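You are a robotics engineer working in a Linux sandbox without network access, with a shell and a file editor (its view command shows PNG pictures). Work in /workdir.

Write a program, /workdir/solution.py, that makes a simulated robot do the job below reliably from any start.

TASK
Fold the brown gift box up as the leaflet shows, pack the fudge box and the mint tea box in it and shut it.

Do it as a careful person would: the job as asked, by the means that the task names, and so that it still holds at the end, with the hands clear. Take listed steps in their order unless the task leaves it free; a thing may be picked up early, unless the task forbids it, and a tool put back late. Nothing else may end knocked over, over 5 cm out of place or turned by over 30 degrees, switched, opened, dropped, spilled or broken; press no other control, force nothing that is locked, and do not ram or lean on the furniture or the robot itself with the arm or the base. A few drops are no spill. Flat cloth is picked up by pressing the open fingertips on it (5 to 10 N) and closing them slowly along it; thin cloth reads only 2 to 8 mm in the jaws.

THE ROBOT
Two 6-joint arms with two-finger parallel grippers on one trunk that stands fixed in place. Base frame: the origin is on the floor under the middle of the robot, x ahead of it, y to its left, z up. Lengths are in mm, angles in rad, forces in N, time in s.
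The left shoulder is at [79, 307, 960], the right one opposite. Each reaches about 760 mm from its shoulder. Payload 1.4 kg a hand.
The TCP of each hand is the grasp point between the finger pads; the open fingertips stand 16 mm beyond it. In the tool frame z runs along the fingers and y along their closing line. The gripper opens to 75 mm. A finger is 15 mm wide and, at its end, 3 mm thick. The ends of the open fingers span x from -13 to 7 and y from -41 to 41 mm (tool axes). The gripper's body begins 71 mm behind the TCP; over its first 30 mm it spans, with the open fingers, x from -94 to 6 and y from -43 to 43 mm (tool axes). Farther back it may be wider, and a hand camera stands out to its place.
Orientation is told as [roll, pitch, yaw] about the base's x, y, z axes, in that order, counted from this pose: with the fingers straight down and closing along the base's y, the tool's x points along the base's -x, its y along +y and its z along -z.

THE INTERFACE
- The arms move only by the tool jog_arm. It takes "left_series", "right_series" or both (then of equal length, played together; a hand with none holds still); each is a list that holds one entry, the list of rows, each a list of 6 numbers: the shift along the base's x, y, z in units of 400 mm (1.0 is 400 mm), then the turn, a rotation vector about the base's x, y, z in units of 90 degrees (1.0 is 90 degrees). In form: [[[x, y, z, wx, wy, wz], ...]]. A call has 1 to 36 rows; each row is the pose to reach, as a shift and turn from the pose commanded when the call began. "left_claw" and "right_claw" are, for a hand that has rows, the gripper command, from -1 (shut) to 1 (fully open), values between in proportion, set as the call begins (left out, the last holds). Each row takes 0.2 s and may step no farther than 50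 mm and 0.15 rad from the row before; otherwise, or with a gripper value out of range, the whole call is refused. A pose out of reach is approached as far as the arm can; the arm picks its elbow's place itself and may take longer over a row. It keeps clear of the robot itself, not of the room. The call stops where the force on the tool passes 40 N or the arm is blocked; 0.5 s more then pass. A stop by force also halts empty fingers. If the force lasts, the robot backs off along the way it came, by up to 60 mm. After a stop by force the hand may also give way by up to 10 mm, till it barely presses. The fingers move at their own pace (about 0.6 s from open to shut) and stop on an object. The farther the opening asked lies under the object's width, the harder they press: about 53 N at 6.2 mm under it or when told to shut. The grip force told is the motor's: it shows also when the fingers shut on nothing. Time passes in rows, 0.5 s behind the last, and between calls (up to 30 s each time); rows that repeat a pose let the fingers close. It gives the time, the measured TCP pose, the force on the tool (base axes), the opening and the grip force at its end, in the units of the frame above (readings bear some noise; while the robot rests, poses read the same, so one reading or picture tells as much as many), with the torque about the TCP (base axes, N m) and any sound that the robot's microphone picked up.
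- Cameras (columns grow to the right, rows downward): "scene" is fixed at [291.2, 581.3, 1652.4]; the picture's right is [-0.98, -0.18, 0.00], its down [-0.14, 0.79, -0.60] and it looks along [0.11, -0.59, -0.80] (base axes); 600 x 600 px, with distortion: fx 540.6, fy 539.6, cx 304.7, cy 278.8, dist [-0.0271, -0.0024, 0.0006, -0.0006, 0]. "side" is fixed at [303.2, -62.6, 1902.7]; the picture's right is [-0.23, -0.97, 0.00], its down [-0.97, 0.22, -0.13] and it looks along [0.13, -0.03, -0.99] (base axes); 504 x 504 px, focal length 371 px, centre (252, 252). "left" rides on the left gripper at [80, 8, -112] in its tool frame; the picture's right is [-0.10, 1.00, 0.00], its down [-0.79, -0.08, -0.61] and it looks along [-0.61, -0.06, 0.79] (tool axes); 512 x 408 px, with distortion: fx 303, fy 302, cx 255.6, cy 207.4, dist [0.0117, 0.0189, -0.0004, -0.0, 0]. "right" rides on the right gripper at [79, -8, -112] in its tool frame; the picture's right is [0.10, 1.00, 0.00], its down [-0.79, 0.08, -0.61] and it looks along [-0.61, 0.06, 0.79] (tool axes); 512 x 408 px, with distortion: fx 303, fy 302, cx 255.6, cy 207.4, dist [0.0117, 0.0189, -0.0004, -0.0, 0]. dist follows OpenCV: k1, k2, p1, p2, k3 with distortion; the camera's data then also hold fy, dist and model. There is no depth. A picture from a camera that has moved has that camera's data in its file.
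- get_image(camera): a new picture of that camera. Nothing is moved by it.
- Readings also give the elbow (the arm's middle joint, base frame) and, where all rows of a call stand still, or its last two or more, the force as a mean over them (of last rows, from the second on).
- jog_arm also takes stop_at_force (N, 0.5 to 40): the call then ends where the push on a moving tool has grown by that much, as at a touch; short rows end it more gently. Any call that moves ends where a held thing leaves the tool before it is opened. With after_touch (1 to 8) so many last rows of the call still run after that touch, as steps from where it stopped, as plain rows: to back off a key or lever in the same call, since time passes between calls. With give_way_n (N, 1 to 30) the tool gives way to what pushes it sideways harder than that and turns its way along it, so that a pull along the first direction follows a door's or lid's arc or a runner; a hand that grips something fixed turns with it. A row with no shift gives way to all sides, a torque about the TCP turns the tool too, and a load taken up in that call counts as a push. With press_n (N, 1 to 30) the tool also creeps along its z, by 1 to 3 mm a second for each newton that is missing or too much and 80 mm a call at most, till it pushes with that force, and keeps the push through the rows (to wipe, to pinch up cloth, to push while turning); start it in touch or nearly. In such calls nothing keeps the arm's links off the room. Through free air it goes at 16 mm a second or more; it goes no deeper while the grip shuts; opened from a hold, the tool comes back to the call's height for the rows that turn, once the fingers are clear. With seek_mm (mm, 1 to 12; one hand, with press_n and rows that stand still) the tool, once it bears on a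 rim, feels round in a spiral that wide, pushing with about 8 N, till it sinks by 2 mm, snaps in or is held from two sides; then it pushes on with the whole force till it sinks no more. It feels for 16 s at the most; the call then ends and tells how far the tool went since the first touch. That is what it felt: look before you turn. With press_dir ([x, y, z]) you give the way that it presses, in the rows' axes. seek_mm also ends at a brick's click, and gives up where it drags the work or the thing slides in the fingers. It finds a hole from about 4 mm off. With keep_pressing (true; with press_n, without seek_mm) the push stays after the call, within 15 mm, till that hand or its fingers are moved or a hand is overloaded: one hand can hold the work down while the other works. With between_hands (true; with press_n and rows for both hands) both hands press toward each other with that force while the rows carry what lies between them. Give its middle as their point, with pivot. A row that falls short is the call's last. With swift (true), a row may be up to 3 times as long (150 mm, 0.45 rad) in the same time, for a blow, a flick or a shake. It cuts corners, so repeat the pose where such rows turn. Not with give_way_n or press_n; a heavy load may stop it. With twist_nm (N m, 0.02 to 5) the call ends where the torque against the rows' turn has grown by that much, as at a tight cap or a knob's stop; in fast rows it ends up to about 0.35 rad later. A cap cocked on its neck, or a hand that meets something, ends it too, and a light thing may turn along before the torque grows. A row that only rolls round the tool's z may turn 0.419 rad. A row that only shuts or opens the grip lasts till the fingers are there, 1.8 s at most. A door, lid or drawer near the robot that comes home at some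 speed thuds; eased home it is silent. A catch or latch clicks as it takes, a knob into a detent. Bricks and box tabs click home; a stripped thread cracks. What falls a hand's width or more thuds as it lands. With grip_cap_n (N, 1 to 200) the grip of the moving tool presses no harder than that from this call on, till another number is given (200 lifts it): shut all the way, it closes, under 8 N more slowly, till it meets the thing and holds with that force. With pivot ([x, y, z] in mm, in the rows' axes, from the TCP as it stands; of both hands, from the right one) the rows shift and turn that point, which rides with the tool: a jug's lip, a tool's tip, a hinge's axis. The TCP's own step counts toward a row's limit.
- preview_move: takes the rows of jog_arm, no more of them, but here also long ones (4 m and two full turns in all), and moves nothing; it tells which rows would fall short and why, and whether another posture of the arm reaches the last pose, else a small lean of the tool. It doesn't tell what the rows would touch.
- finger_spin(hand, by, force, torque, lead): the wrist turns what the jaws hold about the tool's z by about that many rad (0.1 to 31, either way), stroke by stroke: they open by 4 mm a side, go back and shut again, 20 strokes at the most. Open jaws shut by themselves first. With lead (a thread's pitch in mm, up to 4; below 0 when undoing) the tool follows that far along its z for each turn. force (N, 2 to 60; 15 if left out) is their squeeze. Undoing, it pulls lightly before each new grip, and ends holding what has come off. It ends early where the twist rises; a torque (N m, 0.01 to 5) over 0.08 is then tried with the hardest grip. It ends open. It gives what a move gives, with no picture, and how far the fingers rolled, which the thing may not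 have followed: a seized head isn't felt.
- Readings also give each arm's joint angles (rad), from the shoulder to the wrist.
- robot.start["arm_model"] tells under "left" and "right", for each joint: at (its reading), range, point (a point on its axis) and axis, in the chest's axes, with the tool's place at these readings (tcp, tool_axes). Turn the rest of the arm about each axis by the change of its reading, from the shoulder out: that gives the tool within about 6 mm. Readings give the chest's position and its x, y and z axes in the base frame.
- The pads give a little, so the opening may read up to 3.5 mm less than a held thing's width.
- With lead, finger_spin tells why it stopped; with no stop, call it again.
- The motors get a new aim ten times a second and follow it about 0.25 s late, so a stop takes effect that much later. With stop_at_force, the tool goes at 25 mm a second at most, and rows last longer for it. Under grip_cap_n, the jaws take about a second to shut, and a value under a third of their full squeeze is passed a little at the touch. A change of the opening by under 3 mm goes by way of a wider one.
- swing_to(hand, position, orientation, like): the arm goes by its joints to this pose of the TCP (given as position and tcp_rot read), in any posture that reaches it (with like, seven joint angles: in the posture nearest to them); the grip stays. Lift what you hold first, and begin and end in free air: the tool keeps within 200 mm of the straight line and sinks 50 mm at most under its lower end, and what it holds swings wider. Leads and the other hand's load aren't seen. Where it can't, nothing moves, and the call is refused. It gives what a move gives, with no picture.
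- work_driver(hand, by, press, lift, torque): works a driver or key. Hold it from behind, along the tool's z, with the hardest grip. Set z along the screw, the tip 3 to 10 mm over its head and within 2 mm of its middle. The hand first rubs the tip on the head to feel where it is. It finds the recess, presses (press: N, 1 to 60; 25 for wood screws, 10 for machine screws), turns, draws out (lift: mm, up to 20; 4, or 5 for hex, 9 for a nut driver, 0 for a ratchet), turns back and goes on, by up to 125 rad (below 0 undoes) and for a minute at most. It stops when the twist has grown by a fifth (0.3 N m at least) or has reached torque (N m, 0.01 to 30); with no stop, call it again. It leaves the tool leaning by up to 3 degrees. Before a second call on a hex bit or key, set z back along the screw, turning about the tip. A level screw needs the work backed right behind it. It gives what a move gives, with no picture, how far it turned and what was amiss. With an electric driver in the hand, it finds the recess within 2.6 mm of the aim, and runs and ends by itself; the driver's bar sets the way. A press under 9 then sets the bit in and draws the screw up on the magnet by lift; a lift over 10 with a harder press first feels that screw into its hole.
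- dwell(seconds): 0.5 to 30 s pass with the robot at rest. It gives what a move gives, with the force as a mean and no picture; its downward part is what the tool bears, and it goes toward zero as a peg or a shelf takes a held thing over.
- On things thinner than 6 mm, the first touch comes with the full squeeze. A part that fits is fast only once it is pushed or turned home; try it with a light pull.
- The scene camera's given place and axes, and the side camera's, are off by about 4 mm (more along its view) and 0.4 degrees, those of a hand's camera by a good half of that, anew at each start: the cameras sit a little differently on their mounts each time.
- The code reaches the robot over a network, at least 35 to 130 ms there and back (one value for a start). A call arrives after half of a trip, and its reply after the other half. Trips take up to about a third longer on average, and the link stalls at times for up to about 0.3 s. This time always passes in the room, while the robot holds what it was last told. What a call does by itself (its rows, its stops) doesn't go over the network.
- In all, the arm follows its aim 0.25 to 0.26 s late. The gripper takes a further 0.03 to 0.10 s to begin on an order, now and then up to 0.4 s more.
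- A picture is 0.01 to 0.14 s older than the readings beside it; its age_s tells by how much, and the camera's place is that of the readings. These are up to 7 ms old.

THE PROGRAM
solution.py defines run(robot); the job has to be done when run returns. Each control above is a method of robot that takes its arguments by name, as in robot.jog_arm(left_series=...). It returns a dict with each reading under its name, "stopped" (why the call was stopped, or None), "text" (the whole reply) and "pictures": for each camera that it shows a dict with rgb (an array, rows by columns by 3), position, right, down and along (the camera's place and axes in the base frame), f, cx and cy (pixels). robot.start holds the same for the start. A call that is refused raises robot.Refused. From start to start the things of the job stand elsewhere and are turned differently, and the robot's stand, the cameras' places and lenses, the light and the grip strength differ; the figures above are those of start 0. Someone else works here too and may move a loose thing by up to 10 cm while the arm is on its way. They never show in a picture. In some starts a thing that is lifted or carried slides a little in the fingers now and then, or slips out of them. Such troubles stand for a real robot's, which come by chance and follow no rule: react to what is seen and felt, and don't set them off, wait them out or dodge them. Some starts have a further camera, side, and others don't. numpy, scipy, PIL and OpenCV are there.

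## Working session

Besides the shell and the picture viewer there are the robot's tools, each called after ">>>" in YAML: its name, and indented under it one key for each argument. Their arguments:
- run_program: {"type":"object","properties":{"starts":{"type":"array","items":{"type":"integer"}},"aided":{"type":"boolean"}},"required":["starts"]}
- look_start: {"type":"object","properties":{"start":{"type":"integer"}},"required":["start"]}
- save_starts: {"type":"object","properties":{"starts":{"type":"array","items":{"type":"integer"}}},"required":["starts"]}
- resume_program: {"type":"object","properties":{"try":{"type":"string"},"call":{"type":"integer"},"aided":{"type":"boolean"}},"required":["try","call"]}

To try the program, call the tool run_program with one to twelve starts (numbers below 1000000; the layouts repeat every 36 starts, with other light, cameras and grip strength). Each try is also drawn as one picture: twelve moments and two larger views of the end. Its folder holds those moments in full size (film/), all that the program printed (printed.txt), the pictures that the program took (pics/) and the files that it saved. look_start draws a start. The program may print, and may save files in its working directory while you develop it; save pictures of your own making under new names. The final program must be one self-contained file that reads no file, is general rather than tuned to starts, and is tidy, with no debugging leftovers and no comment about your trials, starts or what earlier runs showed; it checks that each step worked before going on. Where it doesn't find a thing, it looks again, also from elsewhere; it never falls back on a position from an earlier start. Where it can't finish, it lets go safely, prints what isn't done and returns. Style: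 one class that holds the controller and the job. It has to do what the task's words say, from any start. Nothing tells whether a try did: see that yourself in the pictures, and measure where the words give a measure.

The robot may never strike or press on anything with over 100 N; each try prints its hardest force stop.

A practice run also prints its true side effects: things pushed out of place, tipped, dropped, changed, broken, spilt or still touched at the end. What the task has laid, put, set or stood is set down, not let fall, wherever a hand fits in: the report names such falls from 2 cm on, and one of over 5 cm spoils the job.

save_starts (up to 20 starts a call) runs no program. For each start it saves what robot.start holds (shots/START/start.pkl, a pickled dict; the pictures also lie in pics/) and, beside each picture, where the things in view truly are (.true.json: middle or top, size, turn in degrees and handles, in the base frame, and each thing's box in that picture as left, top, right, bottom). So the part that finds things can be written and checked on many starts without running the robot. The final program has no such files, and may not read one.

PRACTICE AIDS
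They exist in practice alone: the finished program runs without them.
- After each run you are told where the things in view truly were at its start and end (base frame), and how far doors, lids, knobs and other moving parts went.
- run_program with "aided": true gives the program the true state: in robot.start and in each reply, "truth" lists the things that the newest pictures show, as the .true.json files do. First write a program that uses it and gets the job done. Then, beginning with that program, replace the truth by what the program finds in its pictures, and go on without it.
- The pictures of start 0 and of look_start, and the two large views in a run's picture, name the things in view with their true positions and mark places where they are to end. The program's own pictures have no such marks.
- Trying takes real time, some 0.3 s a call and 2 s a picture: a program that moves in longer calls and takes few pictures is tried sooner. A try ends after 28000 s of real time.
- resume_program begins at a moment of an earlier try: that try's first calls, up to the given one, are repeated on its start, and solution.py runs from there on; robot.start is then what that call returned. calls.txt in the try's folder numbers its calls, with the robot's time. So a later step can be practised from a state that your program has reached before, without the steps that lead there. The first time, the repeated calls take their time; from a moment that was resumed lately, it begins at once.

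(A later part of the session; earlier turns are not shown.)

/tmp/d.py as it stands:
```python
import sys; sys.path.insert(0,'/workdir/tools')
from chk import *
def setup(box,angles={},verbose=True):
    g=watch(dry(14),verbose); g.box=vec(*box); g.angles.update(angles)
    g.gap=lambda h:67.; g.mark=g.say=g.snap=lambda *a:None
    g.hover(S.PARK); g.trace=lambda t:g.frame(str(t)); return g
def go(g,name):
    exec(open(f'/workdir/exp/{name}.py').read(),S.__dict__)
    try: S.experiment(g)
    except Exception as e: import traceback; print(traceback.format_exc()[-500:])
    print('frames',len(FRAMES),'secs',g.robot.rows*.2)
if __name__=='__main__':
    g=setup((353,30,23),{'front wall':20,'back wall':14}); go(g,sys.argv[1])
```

```bash
cd /workdir && cat src/c_eye.py
```

```text
    # ------------------------------------------------------------------ the cameras

    def look(self, name):
        """A new picture with its camera's true place, and what its colours say about each pixel."""
        picture = self.robot.get_image(camera=name)['pictures'][name]
        axes = Rotation.from_matrix(np.c_[picture['right'], picture['down'], picture['along']]).as_matrix()
        view = SimpleNamespace(
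            name=name, position=np.array(picture['position']), axes=axes, centre=vec(picture['cx'], picture['cy']),
            focal=vec(picture['f'], picture.get('fy', picture['f'])), lens=picture.get('dist', np.zeros(5)))
        if name in HANDS:
            view.joints = self.joints(name)
            tip, axes = self.chain(name, self.motors(name))[:2]
            view.tip, view.tool, _ = self.true_pose(name)
            view.position = view.tip + view.tool @ (axes.T @ (view.position - tip) + self.arms[name].camera_shift)
            view.axes = view.tool @ axes.T @ view.axes
        else:
            view.tip = view.position
            view = self.shifted(view, self.fixed[name])
        red, green, blue = np.log(cv2.GaussianBlur(picture['rgb'].astype(np.float32), (0, 0), 0.7) + 4).transpose(2, 0, 1)
        warm, light, tint = red - blue, (red + green + blue) / 3, green - red
        view.clear = self.clear_of_arms(view, light.shape)
        if name not in self.tones:
            seen = view.clear & self.draw(view, [self.rectangle(300, 750, -450, 450)], light.shape)
            seen &= light > np.percentile(light[seen], 35) if seen.any() else False
            grey = seen & (warm < np.percentile(warm[seen], 15) + 0.15) if seen.any() else view.clear
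            self.tones[name] = [np.median(layer[grey]) for layer in (warm, light, tint)]
        warm, view.light, view.tint = (layer - tone for layer, tone in zip((warm, light, tint), self.tones[name]))
        view.warm = warm + 0.55 * np.clip(view.light, -0.9, 0)
        lit = view.clear & (view.light > -1.15)
        view.card = np.clip((view.warm - 0.22) / 0.14, -1, 1) * lit
        return view

    @staticmethod
    def shifted(view, change):
        """The view after its hand, or a fixed camera, has shifted and turned a little."""
        view, spin = copy(view), expm(change[3:])
        view.position = view.tip + change[:3] + spin @ (view.position - view.tip)
        view.axes = spin @ view.axes
        return view

    @staticmethod
    def project(view, points):
        """Pixels of points, and their depths."""
        seen = (points - view.position) @ view.axes
        depth = seen[..., 2]
        flat = seen[..., :2] / np.maximum(depth, 5)[..., None]
        square = np.minimum((flat ** 2).sum(-1, keepdims=True), 1.5)
        flat = flat * (1 + square * (view.lens[0] + square * view.lens[1]))
        return flat * view.focal + view.centre, depth

    @staticmethod
    def rectangle(x0, x1, y0, y1):
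        return np.array([(x0, y0, TABLE), (x1, y0, TABLE), (x1, y1, TABLE), (x0, y1, TABLE)], float)

    def draw(self, view, polygons, shape=None):
        """The pixels that these polygons cover."""
        mask = np.zeros(view.card.shape if shape is None else shape, np.uint8)
        for polygon in polygons:
            if np.linalg.norm(polygon[2] - polygon[0]) > 400:
                polygon = np.linspace(polygon, np.roll(polygon, -1, 0), 20, False, axis=1).reshape(-1, 3)
            pixels, depth = self.project(view, polygon)
            if (depth > 10).sum() > 2:
                cv2.fillPoly(mask, [np.round(pixels[depth > 10] * 8).astype(np.int32)], 1, shift=3)
        return mask > 0

    def clear_of_arms(self, view, shape):
        """The pixels that the robot's trunk, arms and fingers leave free."""
        mask = np.zeros(shape, np.uint8)

        def cover(solid):
            pixels, depth = self.project(view, solid)
            if (depth > 10).sum() > 2:
                cv2.fillConvexPoly(mask, cv2.convexHull(pixels[depth > 10].astype(np.int32)), 1)

        cover(np.array([(x, y, z) for x in (-120, 25, 152) for y in range(-450, 451, 60) for z in TRUNK]))
        for hand in HANDS:
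            tip, axes, _ = self.true_pose(hand)
            _, _, axis, point = self.chain(hand, self.joints(hand))
            solids = [np.r_[FINGER * (1, 0, 1), FINGER][[0, 1, 2, k, 6, 7, 8, 9, k + 7, 13]] * (1, s, 1)
                      + (0, s * self.gap(hand) / 2, 0) for s in (1, -1) for k in (2, 3, 4, 5)]
            solids.append(np.array([(x, y, z) for x in (-94, 6) for y in (-46, 46) for z in (-85, -115)]))
            for solid in solids:
                cover(tip + solid @ axes.T)
            if hand == view.name:
                continue
            wrist, camera = tip + axes @ vec(-44, 0, -125), tip + axes @ vec(80, 0, -128)
            elbow = point[2] + 55 * unit(np.cross(point[3] - point[2], axis[2]) * np.sign(axis[2] @ np.cross(
                point[2] - point[1], point[3] - point[2])))
            for start, end, radius in ((point[0], point[1], 60), (point[1], point[2], 48), (point[2], elbow, 52),
                                       (elbow, point[3], 42), (point[3], wrist, 42), (wrist, camera, 12),
                                       (camera, camera, 26), (point[4], point[4] + 40 * SIDE[hand] * axis[4], 42)):
                for pixel, depth in zip(*self.project(view, np.linspace(start, end, 10))):
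                    if depth > radius:
                        cv2.circle(mask, tuple(map(int, pixel)), int(view.focal[0] * radius / depth), 1, -1)
        return cv2.dilate(mask, np.ones((11, 11) if view.name in HANDS else (5, 5))) == 0

    def from_above(self, view, layer, height=0.0):
        """A picture's layer as a map of the plane at this height over the table."""
        pixels, depth = self.project(view, np.dstack([MAP_X, MAP_Y, np.full_like(MAP_X, TABLE + height)]))
        pixels = np.where(depth[..., None] > 20, pixels, -9).astype(np.float32)
        return cv2.remap(layer.astype(np.float32), pixels[..., 0], pixels[..., 1], cv2.INTER_LINEAR)

    @staticmethod
    def search(evidence, outlines, margin, yaws):
        """The x, y and yaw at which a shape, with a margin of something else round it, fits a map best."""
        half = int(max(np.abs(outline).max() for outline in outlines) * 1.1 / CELL) + margin + 2
        best = -np.inf, None
        for yaw in yaws:
            inside = np.zeros((2 * half + 1,) * 2, np.uint8)
            for outline in outlines:
                cells = (outline[:, :2] @ turn('z', yaw)[:2, :2].T)[:, ::-1] / CELL + half
                cv2.fillPoly(inside, [np.round(cells * 8).astype(np.int32)], 1, shift=3)
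            around = cv2.dilate(inside, np.ones((2 * margin + 1,) * 2)) - inside
            kernel = (inside / inside.sum() - around / max(around.sum(), 1)).astype(np.float32) / 2
            score = cv2.filter2D(evidence.astype(np.float32), -1, kernel, borderType=cv2.BORDER_CONSTANT)
            cell = np.unravel_index(score.argmax(), score.shape)
            if score[cell] > best[0]:
                best = score[cell], vec(MAP_X[cell], MAP_Y[cell], yaw)
        return best

    @staticmethod
    def climb(score, x, steps, rounds=4):
        """Pattern search for the best score, with steps that halve."""
        best = score(x)
        for steps in (np.diag(steps) / 2 ** k for k in range(rounds)):
            for _ in range(12):
                before = best
                for step in np.r_[steps, -steps]:
                    value = score(x + step)
                    if value > best:
                        best, x = value, x + step
                if best == before:
                    break
        return x

    def find_edges(self, view, polygons, reach):
        """Points along the polygons' outline, and how far off the edge of card lies from each."""
        corners = np.vstack(polygons)
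        offsets = np.cumsum([0] + [len(polygon) for polygon in polygons])
        following = np.concatenate([np.roll(np.arange(a, b), -1) for a, b in zip(offsets, offsets[1:])])
        counts = (np.linalg.norm(corners[following] - corners, axis=1) // 6).astype(int)
        first = np.repeat(np.arange(len(corners)), counts)
        share = np.concatenate([(np.arange(n) + 0.5) / n for n in counts if n])[:, None]
        blend = np.zeros((len(first), len(corners)))
        np.put_along_axis(blend, np.c_[first, following[first]], np.c_[1 - share, share], 1)
        pixels, depth = self.project(view, blend @ corners)
        along = self.project(view, blend @ corners + 0.01 * (corners[following] - corners)[first])[0] - pixels
        normal = along[:, ::-1] * (1, -1) / (np.linalg.norm(along, axis=1, keepdims=True) + 1e-9)

        def sample(layer, distances, outside=0.0):
            spots = pixels[:, None] + normal[:, None] * np.asarray(distances)[:, None]
            return map_coordinates(layer.astype(np.float32), [spots[..., 1], spots[..., 0]], order=1, cval=outside)

        covered = self.draw(view, polygons)
        normal *= np.sign(sample(covered, [-2.5]) - sample(covered, [2.5]))
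        keep = (depth > 40) & (sample(covered, [2.5, 5]).max(1) < 0.1) & (sample(view.clear, [-4, 0, 4]).min(1) > 0.9)
        blend, pixels, normal = blend[keep], pixels[keep], normal[keep]
        distances = np.arange(-reach - 3, reach + 3.1, 0.5)
        card, warm, light, clear = (sample(layer, distances) for layer in (view.card, view.warm, view.light, view.clear))
        inner, outer = slice(4, -8), slice(8, -4)
        score = (np.minimum(warm[:, inner], 0.5) - np.maximum(warm[:, outer], 0)) * 3
        score += np.clip(light[:, inner] - light[:, outer], 0, 0.6) * 1.5
        score *= (card[:, :-12] > 0.2) & (card[:, 12:] < 0.1) & (clear[:, :-12] > 0.9) & (clear[:, 12:] > 0.9)
        distances = distances[6:-6]
        peak = score.max(1, keepdims=True, initial=0)
        weight = np.clip(score - 0.6 * peak, 0, None) * (np.abs(distances - distances[score.argmax(1)][:, None]) < 2)
        offset = (weight * distances).sum(1) / (weight.sum(1) + 1e-9)
        return blend, normal, (pixels * normal).sum(1) + offset, peak[:, 0] > 0.35

    def match(self, scene, x, spread, reaches, slack=None):
        """Fits x so that each outline in scene(x), a list of (view, polygons), lies on the edges seen.

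        Gives x, what the pictures tell about it (inverse covariance) and the share of the outline found.
        """
        count = len(x)
        slack = [1e-3] * len(scene(x)) if slack is None else slack
        prior = np.diag(np.r_[spread, np.repeat(slack, 2)] ** -2.0)
        start, change = x, np.zeros(len(prior))
        for reach in reaches:
            edges = [self.find_edges(view, polygons, reach) for view, polygons in scene(x)]
            found = np.concatenate([edge[3] for edge in edges])

            def misses(x):
                return np.concatenate([(self.project(view, blend @ np.vstack(polygons))[0] * normal).sum(1) - target
                                       for (view, polygons), (blend, normal, target, _) in zip(scene(x), edges)])

            miss = misses(x)
            slope = np.zeros((len(miss), len(prior)))
            slope[:, :count] = np.array([(misses(x + step) - miss) / step.sum() for step in np.diag(spread) / 100]).T
            rows = np.cumsum([0] + [len(edge[3]) for edge in edges])
            for i, edge in enumerate(edges):
                slope[rows[i]:rows[i + 1], count + 2 * i:count + 2 * i + 2] = edge[1]
            miss = miss - slope[:, :count] @ change[:count]
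            for i in range(6):
                weight = 0.3 * found / (1 + ((miss + slope @ change) / max(reach / (2 + i), 0.7)) ** 2)
                told = slope.T @ (slope * weight[:, None])
                change = -np.linalg.solve(told + prior, slope.T @ (weight * miss))
            x = start + change[:count]
        hits = found & (np.abs(miss + slope @ change) < 1.5)
        return x, told[:count, :count], hits.sum() / (len(hits) + 15)

    # ------------------------------------------------------------------ the things on the table

    def panels(self, box=None, angles=None, level=1.5):
        """The outlines of the box's panels in the base frame; level is the depth within the card."""
        x, y, yaw = self.box if box is None else box
        angles = {**self.angles, **(angles or {})}
        frames, outlines = {None: (turn('z', yaw), vec(x, y, TABLE + 1.5))}, []
        for name, (parent, point, axis, outline) in PANELS.items():
            rotation, shift = frames[parent]
            fold, point = expm(vec(*axis, 0) * np.radians(angles[name])), vec(*point, 0)
            frames[name] = rotation, shift = rotation @ fold, shift + rotation @ (point - fold @ point)
            outlines.append(np.c_[outline, np.full(len(outline), level - 1.5)] @ rotation.T + shift)
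        return outlines

    def find_blank(self, views):
        """Finds the flat blank and gives how sure that is."""
        weights = [0.4 if view.name in HANDS else 1.0 for view in views]
        maps = [weight * self.from_above(view, view.card * (view.warm < 0.66)) for weight, view in zip(weights, views)]
        evidence = sum(maps) / np.maximum(sum(np.abs(layer) for layer in maps), 0.4)
        flat = [np.array(panel[3], float) for panel in PANELS.values()]
        score, box = self.search(evidence, flat, 4, np.arange(-180, 180, 5))
        self.box, _, _ = self.match(lambda box: [(view, self.panels(box, level=3)) for view in views], box,
                                    vec(20, 20, 5), (8, 5, 3, 3), [30 if view.name in HANDS else 3 for view in views])
        return score

    def align_fixed(self, views):
        """Sets each fixed camera so that it sees the flat blank where it is taken to be."""
        flat = self.panels(level=3)
        for view in views:
            change, _, support = self.match(lambda x: [(self.shifted(view, x), flat)], np.zeros(6),
                                            vec(5, 5, 5, 0.008, 0.008, 0.008), (8, 5, 3, 3))
            if support > 0.3:
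                self.fixed[view.name] = self.fixed[view.name] + change

    def learn_errors(self, view, sightings):
        """Learns from a hand's picture of the flat blank how its readings are off. Gives whether it fitted."""
        arm, flat = self.arms[view.name], self.panels(level=3)
        _, _, jacobian, effect = self.error_model(view.name, view.joints)
        play = jacobian @ jacobian.T * np.radians(0.2) ** 2 + np.diag(vec(0.5, 0.5, 0.5, 0.002, 0.002, 0.002) ** 2)
        doubt = effect @ arm.doubt @ effect.T + play
        spread, change = np.sqrt(np.diag(doubt)), np.zeros(6)
        if spread[3:].max() > 0.015:
            def overlap(x):
                inside = self.draw(self.shifted(view, x), flat)
                return 2 * view.card[inside].sum() - view.card[cv2.dilate(np.uint8(inside), np.ones((21, 21))) > 0].sum()

            change = self.climb(overlap, change, spread, 3)
        change, told, support = self.match(lambda x: [(self.shifted(view, x), flat)], change, 2 * spread, (14, 8, 5, 3, 3))
        if support < 0.6:
            return False
        sightings.append((effect, effect @ arm.errors + change, np.linalg.solve(np.eye(6) + told @ play, told)))
        trust = np.ones(len(sightings))
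        for _ in range(8):
            arm.doubt = np.linalg.inv(np.diag(HIDDEN ** -2.0) + sum(
                share * effect.T @ weight @ effect for share, (effect, _, weight) in zip(trust, sightings)))
            arm.errors = arm.doubt @ sum(
                share * effect.T @ weight @ seen for share, (effect, seen, weight) in zip(trust, sightings))
            trust = [1 / (1 + (seen - effect @ arm.errors) @ weight @ (seen - effect @ arm.errors) / 15)
                     for effect, seen, weight in sightings]
        return trust[-1] > 0.3

    def learn_fingertips(self, hand, views):
        """Finds where the camera sits against the open fingertips, from their corners in its pictures."""
        view, arm = views[-1], self.arms[hand]
        light = np.percentile([other.light for other in views], 70, axis=0).astype(np.float32)
        corners = np.array([(APEX[0], s * (self.gap(hand) / 2 + APEX[1]), 0) for s in (1, -1)]) @ view.tool.T + view.tip
        seen = []
        for x, y in self.project(view, corners)[0].astype(int):
            window = cv2.resize(np.exp(light[y - 22:y + 22, x - 22:x + 22]), None, fx=4, fy=4, interpolation=cv2.INTER_CUBIC)
            dark = window < (np.median(window[:30]) + np.percentile(window[-30:], 10)) / 2
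            labels = cv2.connectedComponents(np.uint8(dark))[1]
            rows, columns = np.nonzero(labels == np.bincount(labels[-1], labels[-1] > 0).argmax())
            top = rows < rows.min() + 8
            seen.append(vec(columns[top].mean(), rows[top].mean()) / 4 + (x - 22.375, y - 22.375))

        def miss(shift):
            return (self.project(view, corners - view.tool @ shift)[0] - seen).ravel()

        slope = np.array([miss(step) - miss(np.zeros(3)) for step in np.eye(3)]).T
        shift = -np.linalg.solve(slope.T @ slope + 0.1 * np.eye(3), slope.T @ miss(np.zeros(3)))
        if np.abs(shift).max() < 7 and np.abs(miss(shift)).max() < 2.5:
            arm.camera_shift = arm.camera_shift + shift
            arm.errors[15:18] -= shift

    def map_room(self, views):
        """Finds the table's edges, and the left front corner and the turn of the leaflet that stands on it."""
        seen = [self.from_above(view, view.clear) > 0.99 for view in views]
        grey = sum(self.from_above(view, (view.card < -0.3) * 2.0 - 1) * mask for view, mask in zip(views, seen))
        grey = np.clip(grey / np.maximum(sum(seen), 1), -0.6, 0.6) - 0.05
        grey[self.footprint(self.panels(), 10)] = 0.5

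        def best_run(profile):
            total = np.r_[0, np.cumsum(profile)]
            return np.unravel_index(np.triu(total[None] - total[:, None]).argmax(), (len(total),) * 2)

        front, back = best_run(grey[:, np.abs(MAP_Y[0]) < 350].sum(1))
        right, left = best_run(grey[front:front + int(350 / CELL)].sum(0))
        self.table = MAP_X[front, 0], MAP_X[back - 1, 0], MAP_Y[0, right], MAP_Y[0, left - 1]

        rises, counts = np.zeros_like(MAP_X), np.zeros_like(MAP_X)
        for view in views:
            paper = self.from_above(view, view.light + 0.5 * view.warm)
            usable = self.from_above(view, view.clear & (view.card < 0.7)) > 0.99
            usable = usable[:-3] & usable[3:]
            rises[1:-2] += (np.clip(paper[3:] - paper[:-3], 0, 0.35) - 0.12) * usable
            counts[1:-2] += usable
        rises = np.where(MAP_X > self.table[0] + 250, rises / (counts + 0.5), -0.1)
        rises[self.footprint(self.panels(), 0)] = -0.1
        strip = np.array([(-4, LEAFLET[0] / 2), (4, LEAFLET[0] / 2), (4, -LEAFLET[0] / 2), (-4, -LEAFLET[0] / 2)])
        _, (x, y, yaw) = self.search(rises, [strip], 0, np.arange(-35, 35, 1.5))
        self.leaflet = vec(x - sin(yaw) * LEAFLET[0] / 2, y + cos(yaw) * LEAFLET[0] / 2, yaw)

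    @staticmethod
    def footprint(polygons, margin):
        """The map's cells under these polygons or within the margin of them."""
        mask = np.zeros(MAP_X.shape, np.uint8)
        for polygon in polygons:
            cells = (polygon[:, 1::-1] - (MAP_Y[0, 0], MAP_X[0, 0])) / CELL
            cv2.fillPoly(mask, [np.round(cells * 8).astype(np.int32)], 1, shift=3)
        return cv2.distanceTransform(1 - mask, cv2.DIST_L2, 3) * CELL <= margin

    def leaflet_faces(self):
        """The leaflet's foot and its leaning board."""
        width, depth, height = LEAFLET
        foot = np.array([(0, 0, 0), (depth, 0, 0), (depth, -width, 0), (0, -width, 0)])
        board = np.array([(0, 0, 0), (0.53 * height, 0, height), (0.53 * height, -width, height), (0, -width, 0)])
        return [face @ turn('z', self.leaflet[2]).T + (*self.leaflet[:2], TABLE) for face in (foot, board)]

    def look_at_table(self, names=None):
        """Pictures in which only what has the bare table behind it counts."""
        views = [self.look(name) for name in names or (*HANDS, *self.fixed)]
        for view in views:
            size = np.ones((13, 13) if view.name in HANDS else (5, 5))
            bare = self.draw(view, [self.rectangle(*self.table)]) & ~self.draw(view, self.leaflet_faces())
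            view.clear &= cv2.erode(np.uint8(bare), size) > 0
            view.card = view.card * view.clear * (view.tint > -0.45)
        return views

    def measure(self, *hinges, by=None, views=None):
        """Measures where the box stands, as one hand sees it if that is named, and the angles of these hinges.

        Gives the share of the box's outline that was found.
        """
        views = views or self.look_at_table()

        def outlines(x):
            return self.panels(x[:3], dict(zip(hinges, x[3:])))

        def overlap(x):
            polygons = outlines(x)
            return sum(view.card[self.draw(view, polygons)].sum() / (3 if view.name in HANDS else 1) for view in views)

        x = np.r_[self.box, [self.angles[name] for name in hinges]]
        x = self.climb(overlap, x, np.r_[16, 16, 4, [16] * len(hinges)], 3)
        x, _, support = self.match(lambda x: [(view, polygons) for polygons in [outlines(x)] for view in views], x,
                                   np.r_[5, 5, 2, [6] * len(hinges)], (5, 3, 3),
                                   [0.5 if view.name == by else 3.0 if view.name in HANDS else 0.7 for view in views])
        self.box = x[:3]
        self.angles.update(zip(hinges, x[3:]))
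        return support
```

```bash
cd /workdir && cat tools/build.py tools/devtail.py tools/chk.py /tmp/d2.py exp/i3.py; ls exp
```

```text
"""build.py EXPERIMENT [RUN_DIR_PREFIX MARK] -> solution.py (dev)"""
import sys,glob,pickle,zlib,base64
src=''.join(open(f).read() for f in sorted(glob.glob('/workdir/src/[a-y]_*.py')))
res=None
if len(sys.argv)>2:
    d=sorted(glob.glob(f'/workdir/runs/{sys.argv[2]}*'))[0]
    m=pickle.load(open(d+'/log.pkl','rb'))['marks'][sys.argv[3]]
    res=base64.b64encode(zlib.compress(pickle.dumps(m))).decode(); print('resume',d.split('/')[-1],'call',m[0])
out=src+open('/workdir/tools/devtail.py').read()+f'\nRESUME = {res!r}\n'+open(f'/workdir/exp/{sys.argv[1]}.py').read()
compile(out,'s','exec'); open('/workdir/solution.py','w').write(out)

# ======== development harness
import pickle, base64, traceback, zlib
np.set_printoptions(suppress=True, precision=1, linewidth=200)
class Tap:
    def __init__(s, robot, n=0):
        s.r = robot; s.start = robot.start; s.n = n; s.log = []; s.truth = {}; s.note(robot.start); s.job = None
    def note(s, rep):
        for t in rep.get('truth') or []: s.truth[t['name'].replace('brown gift box ', '')] = t
    def __getattr__(s, name):
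        def call(**kw):
            rep = getattr(s.r, name)(**kw); s.n += 1; s.note(rep)
            slim = dict(rep); slim['pictures'] = {k: {a: b for a, b in p.items() if a != 'rgb'} for k, p in (rep.get('pictures') or {}).items()}
            s.log.append((s.n, name, kw, slim, s.job.state() if name == 'get_image' else None))
            if name != 'get_image':
                extra = [l for l in rep['text'].split('\n') if l.strip() and not any(k in l for k in ('time_s', '_position', 'tcp_rot', 'ft_force', '_moment', 'finger_gap', 'gripper_force', 'joint angles', '_elbow', 'joints allow', 'chest ', 'stops so far', 'mean', 'head pan'))]
                if extra: print(f'   #{s.n} NOTE', str(extra)[:300])
            return rep
        return call
def short(n): return ''.join(w[0].upper() if w in HANDS else w[:2] for w in n.split())
class Dev(GiftBoxPacker):
    marks = {}; unsure = False; fine = 0; only = ''
    def state(s): return pickle.dumps({k: v for k, v in s.__dict__.items() if k not in ('robot', 'reading', 'views')} | {'reading': {k: v for k, v in s.reading.items() if k not in ('pictures', 'truth', 'arm_model')}})
    def mark(s, name):
        s.marks[name] = (s.robot.n, s.state(), dict(s.robot.truth)); print(f'== {name} call {s.robot.n} t={s.reading["time_s"]:.0f}', s.true())
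    def true(s):
        T = s.robot.truth; b = T.get('brown gift box')
        return ' '.join(f"{short(n)}={t['now']:.{s.fine}f}" for n, t in sorted(T.items()) if 'now' in t and abs(t['now']) > 1.5 and re.search(s.only, n)) + (f" box{[int(x) for x in b['centre']]}{b['yaw'] + 90:.0f}/{b['tilt']}" if b else '')
    def say(s, tag='', hands=HANDS):
        out = []
        for h in hands:
            tip, R, _ = s.true_pose(h); t2, R2, _ = s.true_pose(h, s.arms[h].aim); m = turn('z', -s.box[2]) * vec(1, SIDE[h], 1)[:, None]
            out.append(f"{h[0].upper()}{s.place_of(h).round().astype(int)} e{(m @ (tip - t2)).round().astype(int)} a{np.degrees(np.linalg.norm(logm(R @ R2.T))):.0f} F{(m @ s.reading[h + '_ft_force']).round().astype(int)} g{s.gap(h):.1f}")
        print(f'#{s.robot.n}', tag, ' '.join(out), '|', s.true())
    def trace(s, tag): s.say(tag, [h for h in HANDS if s.arms[h].push[2] > -10 and s.place_of(h)[1] < 290] or HANDS)
    def measure(s, *hinges, **kw):
        b = s.box.copy(); sup = GiftBoxPacker.measure(s, *hinges, **kw)
        print(f'#{s.robot.n} EST {sup:.2f} {s.box} d{s.box - b}', ' '.join(f'{short(n)}={s.angles[n]:.0f}' for n in hinges), '|', s.true()); return sup
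    est = measure
    def snap(s, *names):
        for n in names: s.robot.get_image(camera=n) if n in HANDS or n in s.fixed else None
def run(robot):
    if RESUME:
        n, st, T = pickle.loads(zlib.decompress(base64.b64decode(RESUME)))
        g = Dev.__new__(Dev); g.__dict__.update(pickle.loads(st)); g.robot = Tap(robot, n); g.robot.truth = T | g.robot.truth
    else:
        g = Dev(Tap(robot))
    g.robot.job = g
    for a in g.arms.values(): a.__dict__.setdefault('rise', 0.0); a.__dict__.setdefault('bears', np.zeros(3))
    try: experiment(g)
    except Exception: print(traceback.format_exc()[-700:]); g.say('died')
    finally:
        pickle.dump(dict(log=g.robot.log, marks=g.marks, end=g.state()), open('log.pkl', 'wb'))
"""offline clearance checks and drawings"""
from dev import *
from scipy.spatial import cKDTree, ConvexHull
vec,tool,turn,cos,sin,unit=S.vec,S.tool,S.turn,S.cos,S.sin,S.unit
def hullpts(P,d=4):
    H=ConvexHull(P,qhull_options='QJ'); out=[]
    for t in H.simplices:
        a,b,c=P[t]; n=int(max(np.linalg.norm(b-a),np.linalg.norm(c-a),np.linalg.norm(c-b))/d)+1
        i,j=np.meshgrid(np.arange(n+1),np.arange(n+1)); m=i+j<=n
        out.append(a+np.outer(i[m]/n,b-a)+np.outer(j[m]/n,c-a))
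    return np.unique(np.round(np.vstack(out)/2)*2,axis=0)
F=S.FINGER
FS=[np.r_[F*(1,0,1),F][[0,1,2,k,6,7,8,9,k+7,13]] for k in (2,)]+[np.array([(x,y*t,z) for x,t,z in ((7,12,-40),(-42,12,-40),(-66,17,-57),(-94,22,-66),(-94,22,-87),(7,22,-87)) for y in (0,1)],float)]
FS[0]=np.array([(x,y*t,z) for x,t,z in ((7,3,0),(-8,3,0),(-42,12,-40),(7,12,-40)) for y in (0,1)],float)
FP=np.vstack([hullpts(f) for f in FS]); BODY=np.array([(x,y,z) for x in (-94,6) for y in (-43,43) for z in (-87,-112)],float); BP=hullpts(BODY,6)
def parts(g,hand,q,gap):
    tip,axes,_=g.true_pose(hand,q); _,_,axis,point=g.chain(hand,q); W=lambda P:tip+P@axes.T
    out={}
    for s,n in ((1,'f+'),(-1,'f-')):
        P=FP*(1,s,1)+(0,s*gap/2,0); far=P[:,2]<-14
        out[n]=(W(P[far]),0); out['tip'+n[1]]=(W(P[~far]),0)
    out['body']=(W(BP),0)
    wrist,cam=W(vec(-44,0,-125)),W(vec(80,0,-128))
    elbow=point[2]+55*unit(np.cross(point[3]-point[2],axis[2])*np.sign(axis[2]@np.cross(point[2]-point[1],point[3]-point[2])))
    for n,a,b,r in (('upper',point[1],point[2],42),('fore',elbow,point[3],36),('j4',point[3],point[4],36),('wrist',point[4],W(vec(-44,0,-140)),33),('stalk',wrist,cam,5),('cam',cam,cam,16),('j5',point[4]-40*axis[4],point[4]+42*axis[4],35)):
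        out[n]=(np.linspace(a,b,12),r)
    return out
def polypts(P,d=3):
    n=np.cross(P[1]-P[0],P[2]-P[0]); e1=unit(P[1]-P[0]); e2=unit(np.cross(n,e1)); Q=np.c_[(P-P[0])@e1,(P-P[0])@e2].astype(np.float32)
    G=np.array([(x,y) for x in np.arange(Q[:,0].min(),Q[:,0].max(),d) for y in np.arange(Q[:,1].min(),Q[:,1].max(),d) if cv2.pointPolygonTest(Q,(float(x),float(y)),False)>=0]).reshape(-1,2)
    return np.vstack([P[0]+np.outer(G[:,0],e1)+np.outer(G[:,1],e2),np.linspace(P,np.roll(P,-1,0),40).reshape(-1,3)])
def sh(n): return ''.join(w[0].upper() if w in S.HANDS else w[:2] for w in n.split())
LOC={}
def panelpts(g,angles):
    out={}
    for (n,pn),P in zip(S.PANELS.items(),g.panels(angles=angles)):
        O=np.c_[np.array(pn[3],float),np.zeros(len(P))]
        if n not in LOC: LOC[n]=polypts(O)
        A=np.linalg.lstsq(np.c_[O[:,:2],np.ones(len(O))],P,rcond=None)[0]
        out[n]=np.c_[LOC[n][:,:2],np.ones(len(LOC[n]))]@A
    return out
def trunk(X): return np.linalg.norm(np.clip(np.c_[X[:,0]-150,np.abs(X[:,2]-825)-15,np.abs(X[:,1])-450],0,None),axis=1).min()
FRAMES=[]
def check(g,tag,poses,angles=None,lim=6,qs=None,draw=True):
    """poses: hand -> (pose, gap)"""
    msg=[];P={};Q={}
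    for h,(pose,gap) in poses.items():
        q=qs[h] if qs else g.posture(h,*pose[:2])
        if q is None: msg.append(f'{h} UNREACHABLE'); continue
        L=g.arms[h].limits; m=np.degrees(np.minimum(q-L[:,0],L[:,1]-q)); msg.append(f'{h[0]} j{m.argmin()+1}:{m.min():.0f}')
        P[h]=parts(g,h,q,gap); Q[h]=(q,gap)
    pp={n:cKDTree(x) for n,x in panelpts(g,angles).items()}
    for h,ps in P.items():
        for n,(X,r) in ps.items():
            z=X[:,2].min()-r-740
            if z<lim and not (n[:3]=='tip' and z>-2.5): msg.append(f'{h[0]}.{n}/table {z:.0f}')
            for pn,T in pp.items():
                d=T.query(X,distance_upper_bound=r+lim+2)[0].min()-r-1.5
                if d<lim: msg.append(f'{h[0]}.{n}/{sh(pn)} {d:.0f}')
            d=trunk(X)-r
            if d<30 and n not in('upper',): msg.append(f'{h[0]}.{n}/trunk {d:.0f}')
    if len(P)==2:
        best=min((cKDTree(X).query(Y)[0].min()-r-s,n,m) for n,(X,r) in P['left'].items() for m,(Y,s) in P['right'].items())
        if best[0]<50: msg.append(f'ARMS {best[1]}/{best[2]} {best[0]:.0f}')
    print(tag,'|',', '.join(msg))
    if draw: FRAMES.append((tag,g.box.copy(),g.panels(angles=angles),P))
def render(frames=None,views=((-60,25),),w=400,cols=4,span=620,path='/workdir/v/a.png'):
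    ims=[]
    for tag,box,polys,P in frames or FRAMES:
        for az,el in views:
            d=turn('z',box[2]+az)@vec(cos(el),0,-sin(el)); r=unit(np.cross(d,(0,0,1))); up=np.cross(r,d); c=vec(box[0],box[1],830); k=w/span
            pr=lambda X:np.c_[(X-c)@r*k+w/2,w*.4-(X-c)@up*k]
            im=np.full((int(w*.75),w,3),235,np.uint8); items=[]
            for p in polys: items.append(((p.mean(0)-c)@d+(300 if p[:,2].max()<745 else 0),'p',p,None))
            for h,ps in P.items():
                for n,(X,rad) in ps.items():
                    if n in('upper',): continue
                    items.append(((X.mean(0)-c)@d,'s',X,(rad,(160,90,60) if h=='left' else (60,60,170))))
            for _,t,X,e in sorted(items,key=lambda x:-x[0]):
                ov=im.copy()
                if t=='p': q=pr(X).astype(np.int32); cv2.fillPoly(ov,[q],(120,170,210)); col=(40,70,110)
                else:
                    q=pr(X); col=e[1]
                    if e[0]: q=(q[:,None]+e[0]*k*np.c_[np.cos(np.arange(0,6.3,.4)),np.sin(np.arange(0,6.3,.4))]).reshape(-1,2)
                    q=cv2.convexHull(q.astype(np.int32)); cv2.fillPoly(ov,[q],tuple(x+60 for x in col))
                im=cv2.addWeighted(im,.35,ov,.65,0); cv2.polylines(im,[q],True,col,1,cv2.LINE_AA)
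            cv2.putText(im,tag,(4,14),0,.45,(0,0,0)); ims.append(im)
    sheet(ims,cols,path=path)

def watch(g,verbose=True,panels=True):
    """checks every call of a dry run: joint margins, trunk, other arm (aimed and commanded poses), panels"""
    play=g.play; gaps={h:g.gap(h) for h in S.HANDS}; g.calls=0; g.warn=[]
    def cmd(h,q,push): return q+push@g.true_pose(h,q)[2][:3]/S.STIFFNESS
    def thin(ps): return {n:(X if r else X[::4],r) for n,(X,r) in ps.items()}
    def p2(paths,gp=None,**o):
        gaps.update(gp or {}); n=len(next(iter(paths.values()))); worst={}; hit={}
        pp={k:cKDTree(x) for k,x in panelpts(g,None).items()} if panels else {}
        def note(k,d,w):
            if d<worst.get(k,(1e9,))[0]: worst[k]=(d,w)
        for i in sorted({*range(0,n,2),n-1}):
            st={h:paths[h][i] if h in paths else (g.arms[h].aim,g.arms[h].push) for h in S.HANDS}
            for kind in ('aim','cmd'):
                if kind=='cmd' and not any(np.any(p) for _,p in st.values()): continue
                Q={h:q if kind=='aim' else cmd(h,q,p) for h,(q,p) in st.items()}; P={h:thin(parts(g,h,Q[h],gaps[h])) for h in Q}
                for h in paths:
                    L=g.arms[h].limits; m=np.degrees(np.minimum(Q[h]-L[:,0],L[:,1]-Q[h])); note('joint',m.min(),f'{h[0]}{m.argmin()+1}')
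                    for nm,(X,r) in P[h].items():
                        if nm!='upper': note('trunk',trunk(X)-r,f'{h[0]}.{nm}/{kind}')
                        if kind=='aim':
                            if nm[:3]!='tip': note('table',X[:,2].min()-r-740,f'{h[0]}.{nm}')
                            for pn,T in pp.items():
                                d=T.query(X,distance_upper_bound=r+8)[0].min()-r-1.5
                                if d<3 and nm[:3]!='tip': hit[f'{h[0]}.{nm}/{sh(pn)}']=1
                A={h:(np.vstack([X for X,r in P[h].values()]),np.concatenate([[r]*len(X) for X,r in P[h].values()]),sum([[k]*len(X) for k,(X,r) in P[h].items()],[])) for h in P}
                from scipy.spatial.distance import cdist
                D=cdist(A['left'][0],A['right'][0])-A['left'][1][:,None]-A['right'][1]; a,b=np.unravel_index(D.argmin(),D.shape); note('arms',D[a,b],f"{A['left'][2][a]}/{A['right'][2][b]}/{kind}")
        play(paths,gp,**o); g.calls+=1
        lim=dict(joint=8,trunk=32,table=4,arms=30); msg=[f'{k} {d:.0f} {w}' for k,(d,w) in worst.items() if d<lim[k]]+list(hit)
        if msg:
            fr=sys._getframe(1); names=[]
            while fr and len(names)<3:
                if fr.f_code.co_name not in('move','swing','<module>'): names.append(fr.f_code.co_name)
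                fr=fr.f_back
            g.warn.append(msg)
            if verbose: print(f'call {g.calls}','<'.join(names[:2]),':',', '.join(msg))
    g.play=p2; g.measure=lambda *a,**k:1.0
    def frame(tag,angles=None): FRAMES.append((tag,g.box.copy(),g.panels(angles=angles),{h:parts(g,h,g.arms[h].aim,gaps[h]) for h in S.HANDS}))
    g.frame=frame; return g
def drawparts(g,v,im,hands=S.HANDS,k=1):
    for h in hands:
        for n,(X,r) in parts(g,h,g.joints(h),g.gap(h)).items():
            q,d=g.project(v,X)
            if d.min()<30: continue
            if r: q=(q[:,None]+(r*v.focal[0]/d)[:,None,None]*np.c_[np.cos(np.arange(0,6.3,.3)),np.sin(np.arange(0,6.3,.3))]).reshape(-1,2)
            cv2.polylines(im,[cv2.convexHull((q*k).astype(np.int32))],True,(0,255,255),1,cv2.LINE_AA)
    return im

from scipy.spatial.distance import cdist
def cloud(g,h,pose,gap,cmd=False,q=None):
    q=g.posture(h,*pose[:2]) if q is None else q
    if q is None: return None
    if cmd: q=q+pose[2]@g.true_pose(h,q)[2][:3]/S.STIFFNESS
    L=g.arms[h].limits; ps={n:(X if r else X[::6],r) for n,(X,r) in parts(g,h,q,gap).items() if n!='upper'}
    return types.SimpleNamespace(q=q,X=np.vstack([X for X,r in ps.values()]),r=np.concatenate([[r]*len(X) for X,r in ps.values()]),n=np.array(sum([[k]*len(X) for k,(X,r) in ps.items()],[])),margin=np.degrees(np.minimum(q-L[:,0],L[:,1]-q)).min())
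def apart(a,b): return (cdist(a.X,b.X)-a.r[:,None]-b.r).min()
def ctrunk(a): return (np.linalg.norm(np.clip(np.c_[a.X[:,0]-150,np.abs(a.X[:,2]-825)-15,np.abs(a.X[:,1])-450],0,None),axis=1)-a.r).min()
def ctable(a): m=~np.char.startswith(a.n,'tip'); return (a.X[m,2]-a.r[m]).min()-740
def cpanel(a,T,skiptip=False):
    m=~np.char.startswith(a.n,'tip') if skiptip else slice(None); return (T.query(a.X[m])[0]-a.r[m]).min()-1.5
import sys; sys.path.insert(0,'/tmp')
from d import *
g=setup((405,2,4),{'front wall':86,'back wall':70,'right back ear':90,'right front ear':90,'left back ear':90,'left front ear':90,'right outer wall':49,'right inner wall':22,'left inner wall':21}); go(g,sys.argv[1])
def experiment(g):
    Dev.only = 'right (outer|inner|wall)|k wall'; Dev.fine = 1
    g.roll_side('right')
    g.mark('rolled')
    g.press_home('right')
    g.mark('side')
c1.py
e1.py
e2.py
e3.py
e4.py
e5.py
f1.py
f2.py
f3.py
f4.py
f5.py
g1.py
g2.py
g3.py
g4.py
h1.py
h2.py
h3.py
h4.py
h5.py
i1.py
i2.py
i3.py
lib0.py
lib1.py
p1.py
```

```bash
cd /workdir && cat /tmp/d.py tools/show.py tools/dev.py tools/common.py tools/p.sh; cat exp/g3.py exp/h5.py exp/i1.py exp/i2.py; ls runs | tail -5; ls runs/042*; ls start0/pics
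```

```text
import sys; sys.path.insert(0,'/workdir/tools')
from chk import *
def setup(box,angles={},verbose=True):
    g=watch(dry(14),verbose); g.box=vec(*box); g.angles.update(angles)
    g.gap=lambda h:67.; g.mark=g.say=g.snap=lambda *a:None
    g.hover(S.PARK); g.trace=lambda t:g.frame(str(t)); return g
def go(g,name):
    exec(open(f'/workdir/exp/{name}.py').read(),S.__dict__)
    try: S.experiment(g)
    except Exception as e: import traceback; print(traceback.format_exc()[-500:])
    print('frames',len(FRAMES),'secs',g.robot.rows*.2)
if __name__=='__main__':
    g=setup((353,30,23),{'front wall':20,'back wall':14}); go(g,sys.argv[1])
"""show.py RUN regex cols width [zoom] : logged pictures with the model drawn on"""
import sys,re; sys.path.insert(0,'/workdir/tools')
from chk import *
run=sys.argv[1]
if run=='last': run=sorted(glob.glob('/workdir/runs/*'))[-1].split('/')[-1]
L=loadlog(run); ims=[]; zoom=float(sys.argv[5]) if len(sys.argv)>5 else 1; ov=len(sys.argv)<7
E=[e for e in L['log'] if e[1]=='get_image']
for i,e in enumerate(E):
    if not re.search(sys.argv[2],f"{e[0]}_{e[2]['camera']}"): continue
    g,v=viewof(e); im=v.rgb[...,::-1].copy(); im=(255*(im/255.)**.8).astype(np.uint8); k=2
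    im=cv2.resize(im,None,fx=k,fy=k,interpolation=cv2.INTER_CUBIC)
    nxt=next((x for x in E[i+1:] if x[0]>e[0] and not all(y[1]=='get_image' for y in L['log'] if e[0]<=y[0]<=x[0])),None)
    if ov:
        for P in g.panels(level=3):
            q,d=g.project(v,P)
            if d.min()>10: cv2.polylines(im,[np.round((q*k+(k-1)/2)*8).astype(np.int32)],True,(255,255,0),1,cv2.LINE_AA,3)
    H,W=im.shape[:2]
    c=(g.project(v,v.tip if v.name in S.HANDS else vec(g.box[0],g.box[1],780))[0]*k); w=W/zoom; h=w*.8
    x0=int(np.clip(c[0]-w/2,0,W-w)); y0=int(np.clip(c[1]-h/2,0,max(H-h,0))); im=im[y0:y0+int(h),x0:x0+int(w)]
    if v.name in S.HANDS: im=im[::-1,::-1]
    im=cv2.resize(im,(800,640)); cv2.putText(im,f'{e[0]} {v.name}',(6,30),0,1,(255,255,0),2); ims.append(im)
sheet(ims,int(sys.argv[3]),int(sys.argv[4])); print(run,len(ims))
"""offline helpers: load the class from src, fake robots"""
import sys,glob,pickle,types,numpy as np,cv2
sys.path.insert(0,'/workdir/tools')
from common import truth,boxpose,start
np.set_printoptions(suppress=True,precision=1,linewidth=200)
def source(): return ''.join(open(f).read() for f in sorted(glob.glob('/workdir/src/[a-y]_*.py')))
S=types.ModuleType('sol'); exec(compile(source(),'sol','exec'),S.__dict__)
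class Still:
    def __init__(s,st): s.start=st
    def get_image(s,camera): return {'pictures':{camera:s.start['pictures'][camera]}}
def sheet(ims,cols,w=None,path='/workdir/v/a.png'):
    w=w or ims[0].shape[1]; h=int(w*ims[0].shape[0]/ims[0].shape[1])
    ims=[cv2.resize(i if i.ndim==3 else cv2.cvtColor(i,cv2.COLOR_GRAY2BGR),(w,h),interpolation=cv2.INTER_AREA) for i in ims]
    while len(ims)%cols: ims.append(ims[0]*0)
    cv2.imwrite(path,np.vstack([np.hstack(ims[i:i+cols]) for i in range(0,len(ims),cols)]))
def cardim(v,rgb):
    im=rgb[...,::-1].astype(float)*.6; im[...,2]+=np.clip(v.card,0,1)*90; im[...,0]+=np.clip(-v.card,0,1)*90; im[~v.clear]+=(0,60,0)
    return im.clip(0,255).astype(np.uint8)
class Dry:
    """a robot that goes exactly where the program aims"""
    def __init__(s,st): s.start=st; s.job=None; s.rows=0
    def jog_arm(s,**kw):
        g=s.job; r=dict(g.reading); r['stopped']=None; r['text']=''; s.rows+=len(kw['left_series'][0])+2.5
        for h in S.HANDS:
            q=np.zeros(7); q[S.JOINTS]=g.arms[h].aim+g.arms[h].lag; r[h+'_joint angles']=q
            if h+'_claw' in kw: r[h+'_finger_gap']=(kw[h+'_claw']+1)*37.5
        return r
    def dwell(s,seconds): s.rows+=seconds*5; return s.job.reading
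def dry(s=0):
    r=Dry(start(s)); g=S.GiftBoxPacker(r); r.job=g; return g
def rundir(p): return sorted(glob.glob(f'/workdir/runs/{p}*'))[0]
def loadlog(p):
    d=rundir(p); L=pickle.load(open(d+'/log.pkl','rb'))
    fs=sorted((f for f in glob.glob(d+'/pics/*.png') if '/000_' not in f),key=lambda f:int(f.split('/')[-1].split('_')[0]))
    ent=[e for e in L['log'] if e[1]=='get_image']; fs=fs[len(fs)-len(ent):]
    for e,f in zip(ent,fs):
        assert e[2]['camera'] in f.split('/')[-1]; e[3]['file']=f
    return L
def withrgb(e):
    rep=dict(e[3]); n=e[2]['camera']; rep['pictures']={n:dict(rep['pictures'][n],rgb=cv2.imread(rep['file'])[...,::-1].copy())}; return rep
class Replay:
    def __init__(s,p):
        s.L=loadlog(p); s.i=0; s.start=start(int(rundir(p).split('start')[-1].split('_')[0])); s.rgb={}
    def __getattr__(s,name):
        def call(**kw):
            e=s.L['log'][s.i]; s.i+=1; assert e[1]==name,(e[1],name)
            if name!='get_image': return e[3]
            rep=withrgb(e); s.rgb[kw['camera']]=rep['pictures'][kw['camera']]['rgb']; return rep
        return call
def revive(state,rep=None):
    g=S.GiftBoxPacker.__new__(S.GiftBoxPacker); g.__dict__.update(pickle.loads(state))
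    if rep: g.robot=types.SimpleNamespace(get_image=lambda camera:rep)
    return g
def viewof(e):
    rep=withrgb(e); g=revive(e[4],rep); v=g.look(e[2]['camera']); v.rgb=rep['pictures'][v.name]['rgb']; v.n=e[0]; return g,v
def overlay(g,v,polys,im=None,col=(255,255,0)):
    im=v.rgb[...,::-1].copy() if im is None else im
    for P in polys:
        q,d=g.project(v,P)
        if d.min()>10: cv2.polylines(im,[np.round(q*8).astype(np.int32)],True,col,1,cv2.LINE_AA,3)
    return im
import json,pickle,glob,cv2,numpy as np
def truth(s):
    th={}
    for f in glob.glob(f'/workdir/shots/{s}/pics/*.true.json'):
        for t in json.load(open(f))['things']: th[t['name'].replace('brown gift box ','')]=t
    return th
def boxpose(th):
    b=th['brown gift box']; c=np.array(b['centre'])
    nom={'left inner wall':(0,207.2),'right inner wall':(0,-207.2),'left wall top':(0,171.8),'right wall top':(0,-171.8),'left front ear':(-95.4,128.7),'right front ear':(-95.4,-128.7),'left back ear':(95,128.5),'right back ear':(95,-128.5),'lid':(191.3,0),'left outer wall':(0,136),'right outer wall':(0,-136),'brown gift box':(0,0),'left lid wing':(192.3,116.4),'right lid wing':(192.3,-116.4)}
    A=np.array([nom[n] for n in nom if n in th]);B=np.array([th[n]['centre'][:2] for n in nom if n in th])
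    a=A-A.mean(0);b=B-B.mean(0); ang=np.arctan2((a[:,0]*b[:,1]-a[:,1]*b[:,0]).sum(),(a*b).sum())
    R=np.array([[np.cos(ang),-np.sin(ang)],[np.sin(ang),np.cos(ang)]])
    return B.mean(0)-R@A.mean(0),ang
def project(cam,P):
    d=P-np.array(cam['position']); z=d@np.array(cam['along']); x=d@np.array(cam['right'])/z; y=d@np.array(cam['down'])/z
    k=cam.get('dist')
    if k is not None:
        r2=x*x+y*y; g=1+k[0]*r2+k[1]*r2*r2+k[4]*r2**3
        x,y=x*g+2*k[2]*x*y+k[3]*(r2+2*x*x), y*g+k[2]*(r2+2*y*y)+2*k[3]*x*y
    return np.stack([cam['f']*x+cam['cx'],cam.get('fy',cam['f'])*y+cam['cy']],-1)
def start(s): return pickle.load(open(f'/workdir/shots/{s}/start.pkl','rb'))
#!/bin/bash
# p.sh [from] [to] : printed lines of the newest run
d=$(ls -d /workdir/runs/* | tail -1); sed -n "${1:-1},${2:-30}p" $d/printed.txt | cut -c1-${3:-200}
def experiment(g):
    g.drag(vec(355, 40, 23), [(0, 190), (0, -190)]); g.park(); g.measure(); g.mark('pose1')
    g.move({'left': g.at('left', (-95, -65, 80), tool(18, 0, -90))})
    g.pinch_up('left', (-64, -65), (-128.7, -65), tool(18, 0, -90))
    g.angles['front wall'] = 20
    g.pinch_up('left', (64, 121), (125, 121), tool(0, 0, -90))
    g.angles['back wall'] = 15
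    g.mark('lift1')
    g.fold_front_wall()
    g.mark('front')
    g.fold_back_wall()
    g.park()
    g.measure('front wall', 'back wall', 'lid', 'left back ear')
    g.mark('back')
def holdit(g, o, force=15):
    g.move({o: g.at(o, (0, 120, 130), tool(36, 10, -90))}, gaps={o: 0})
    g.hold(o, (0, 45), tool(36, 10, -90), force, above=100)
def experiment(g):
    g.fold_back_wall()
    g.park()
    g.measure()
    g.mark('back')
    for hand in HANDS:
        g.move({hand: g.at(hand, (0, 205, 90), tool(0, 25, 0))})
        g.pinch_up(hand, (0, 175), (0, 238), tool(0, 25, 0), 48)
        g.angles[hand + ' inner wall'] = 20
        holdit(g, OTHER[hand])
        for wall in ('back', 'front'):
            g.fold_ear(hand, wall); g.angles[f'{hand} {wall} ear'] = 68
        if hand == 'left': g.park()
    g.mark('ears')
    g.raise_side('right')
    g.mark('raised')
    g.roll_side('right')
    g.snap('left', 'right', 'scene')
    g.park()
    g.mark('side')
def experiment(g):
    for hand in HANDS:
        g.move({hand: g.at(hand, (0, 205, 90), tool(0, 25, 0))})
        g.pinch_up(hand, (0, 175), (0, 238), tool(0, 25, 0), 48)
        g.angles[hand + ' inner wall'] = 20
        g.park(hand)
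    g.measure()
    g.hold_front_wall('left')
    g.mark('held')
    for wall in ('back', 'front'):
        g.fold_ear('right', wall)
    g.mark('ears')
    g.raise_side('right')
    g.mark('raised')
    g.roll_side('right')
    g.snap('left', 'right', 'scene')
    g.mark('side')
def experiment(g):
    g.let_go('left'); g.park(); g.measure()
    g.hold_front_wall('right')
    for wall in ('back', 'front'):
        g.fold_ear('left', wall)
    g.let_go('right'); g.park(); g.measure()
    g.mark('ears2')
    g.hold_back_ear('left')
    g.angles['back wall'] = 90
    g.mark('held')
    g.raise_side('right')
    g.mark('raised')
    g.roll_side('right')
    g.snap('left', 'right', 'scene')
    g.mark('side')
038_start14
039_start14
040_start14
041_start14
042_start14
calls.txt
film
film.png
log.pkl
pics
printed.txt
solution.py
000_left.json
000_left.png
000_right.json
000_right.png
000_scene.json
000_scene.png
000_side.json
000_side.png
```

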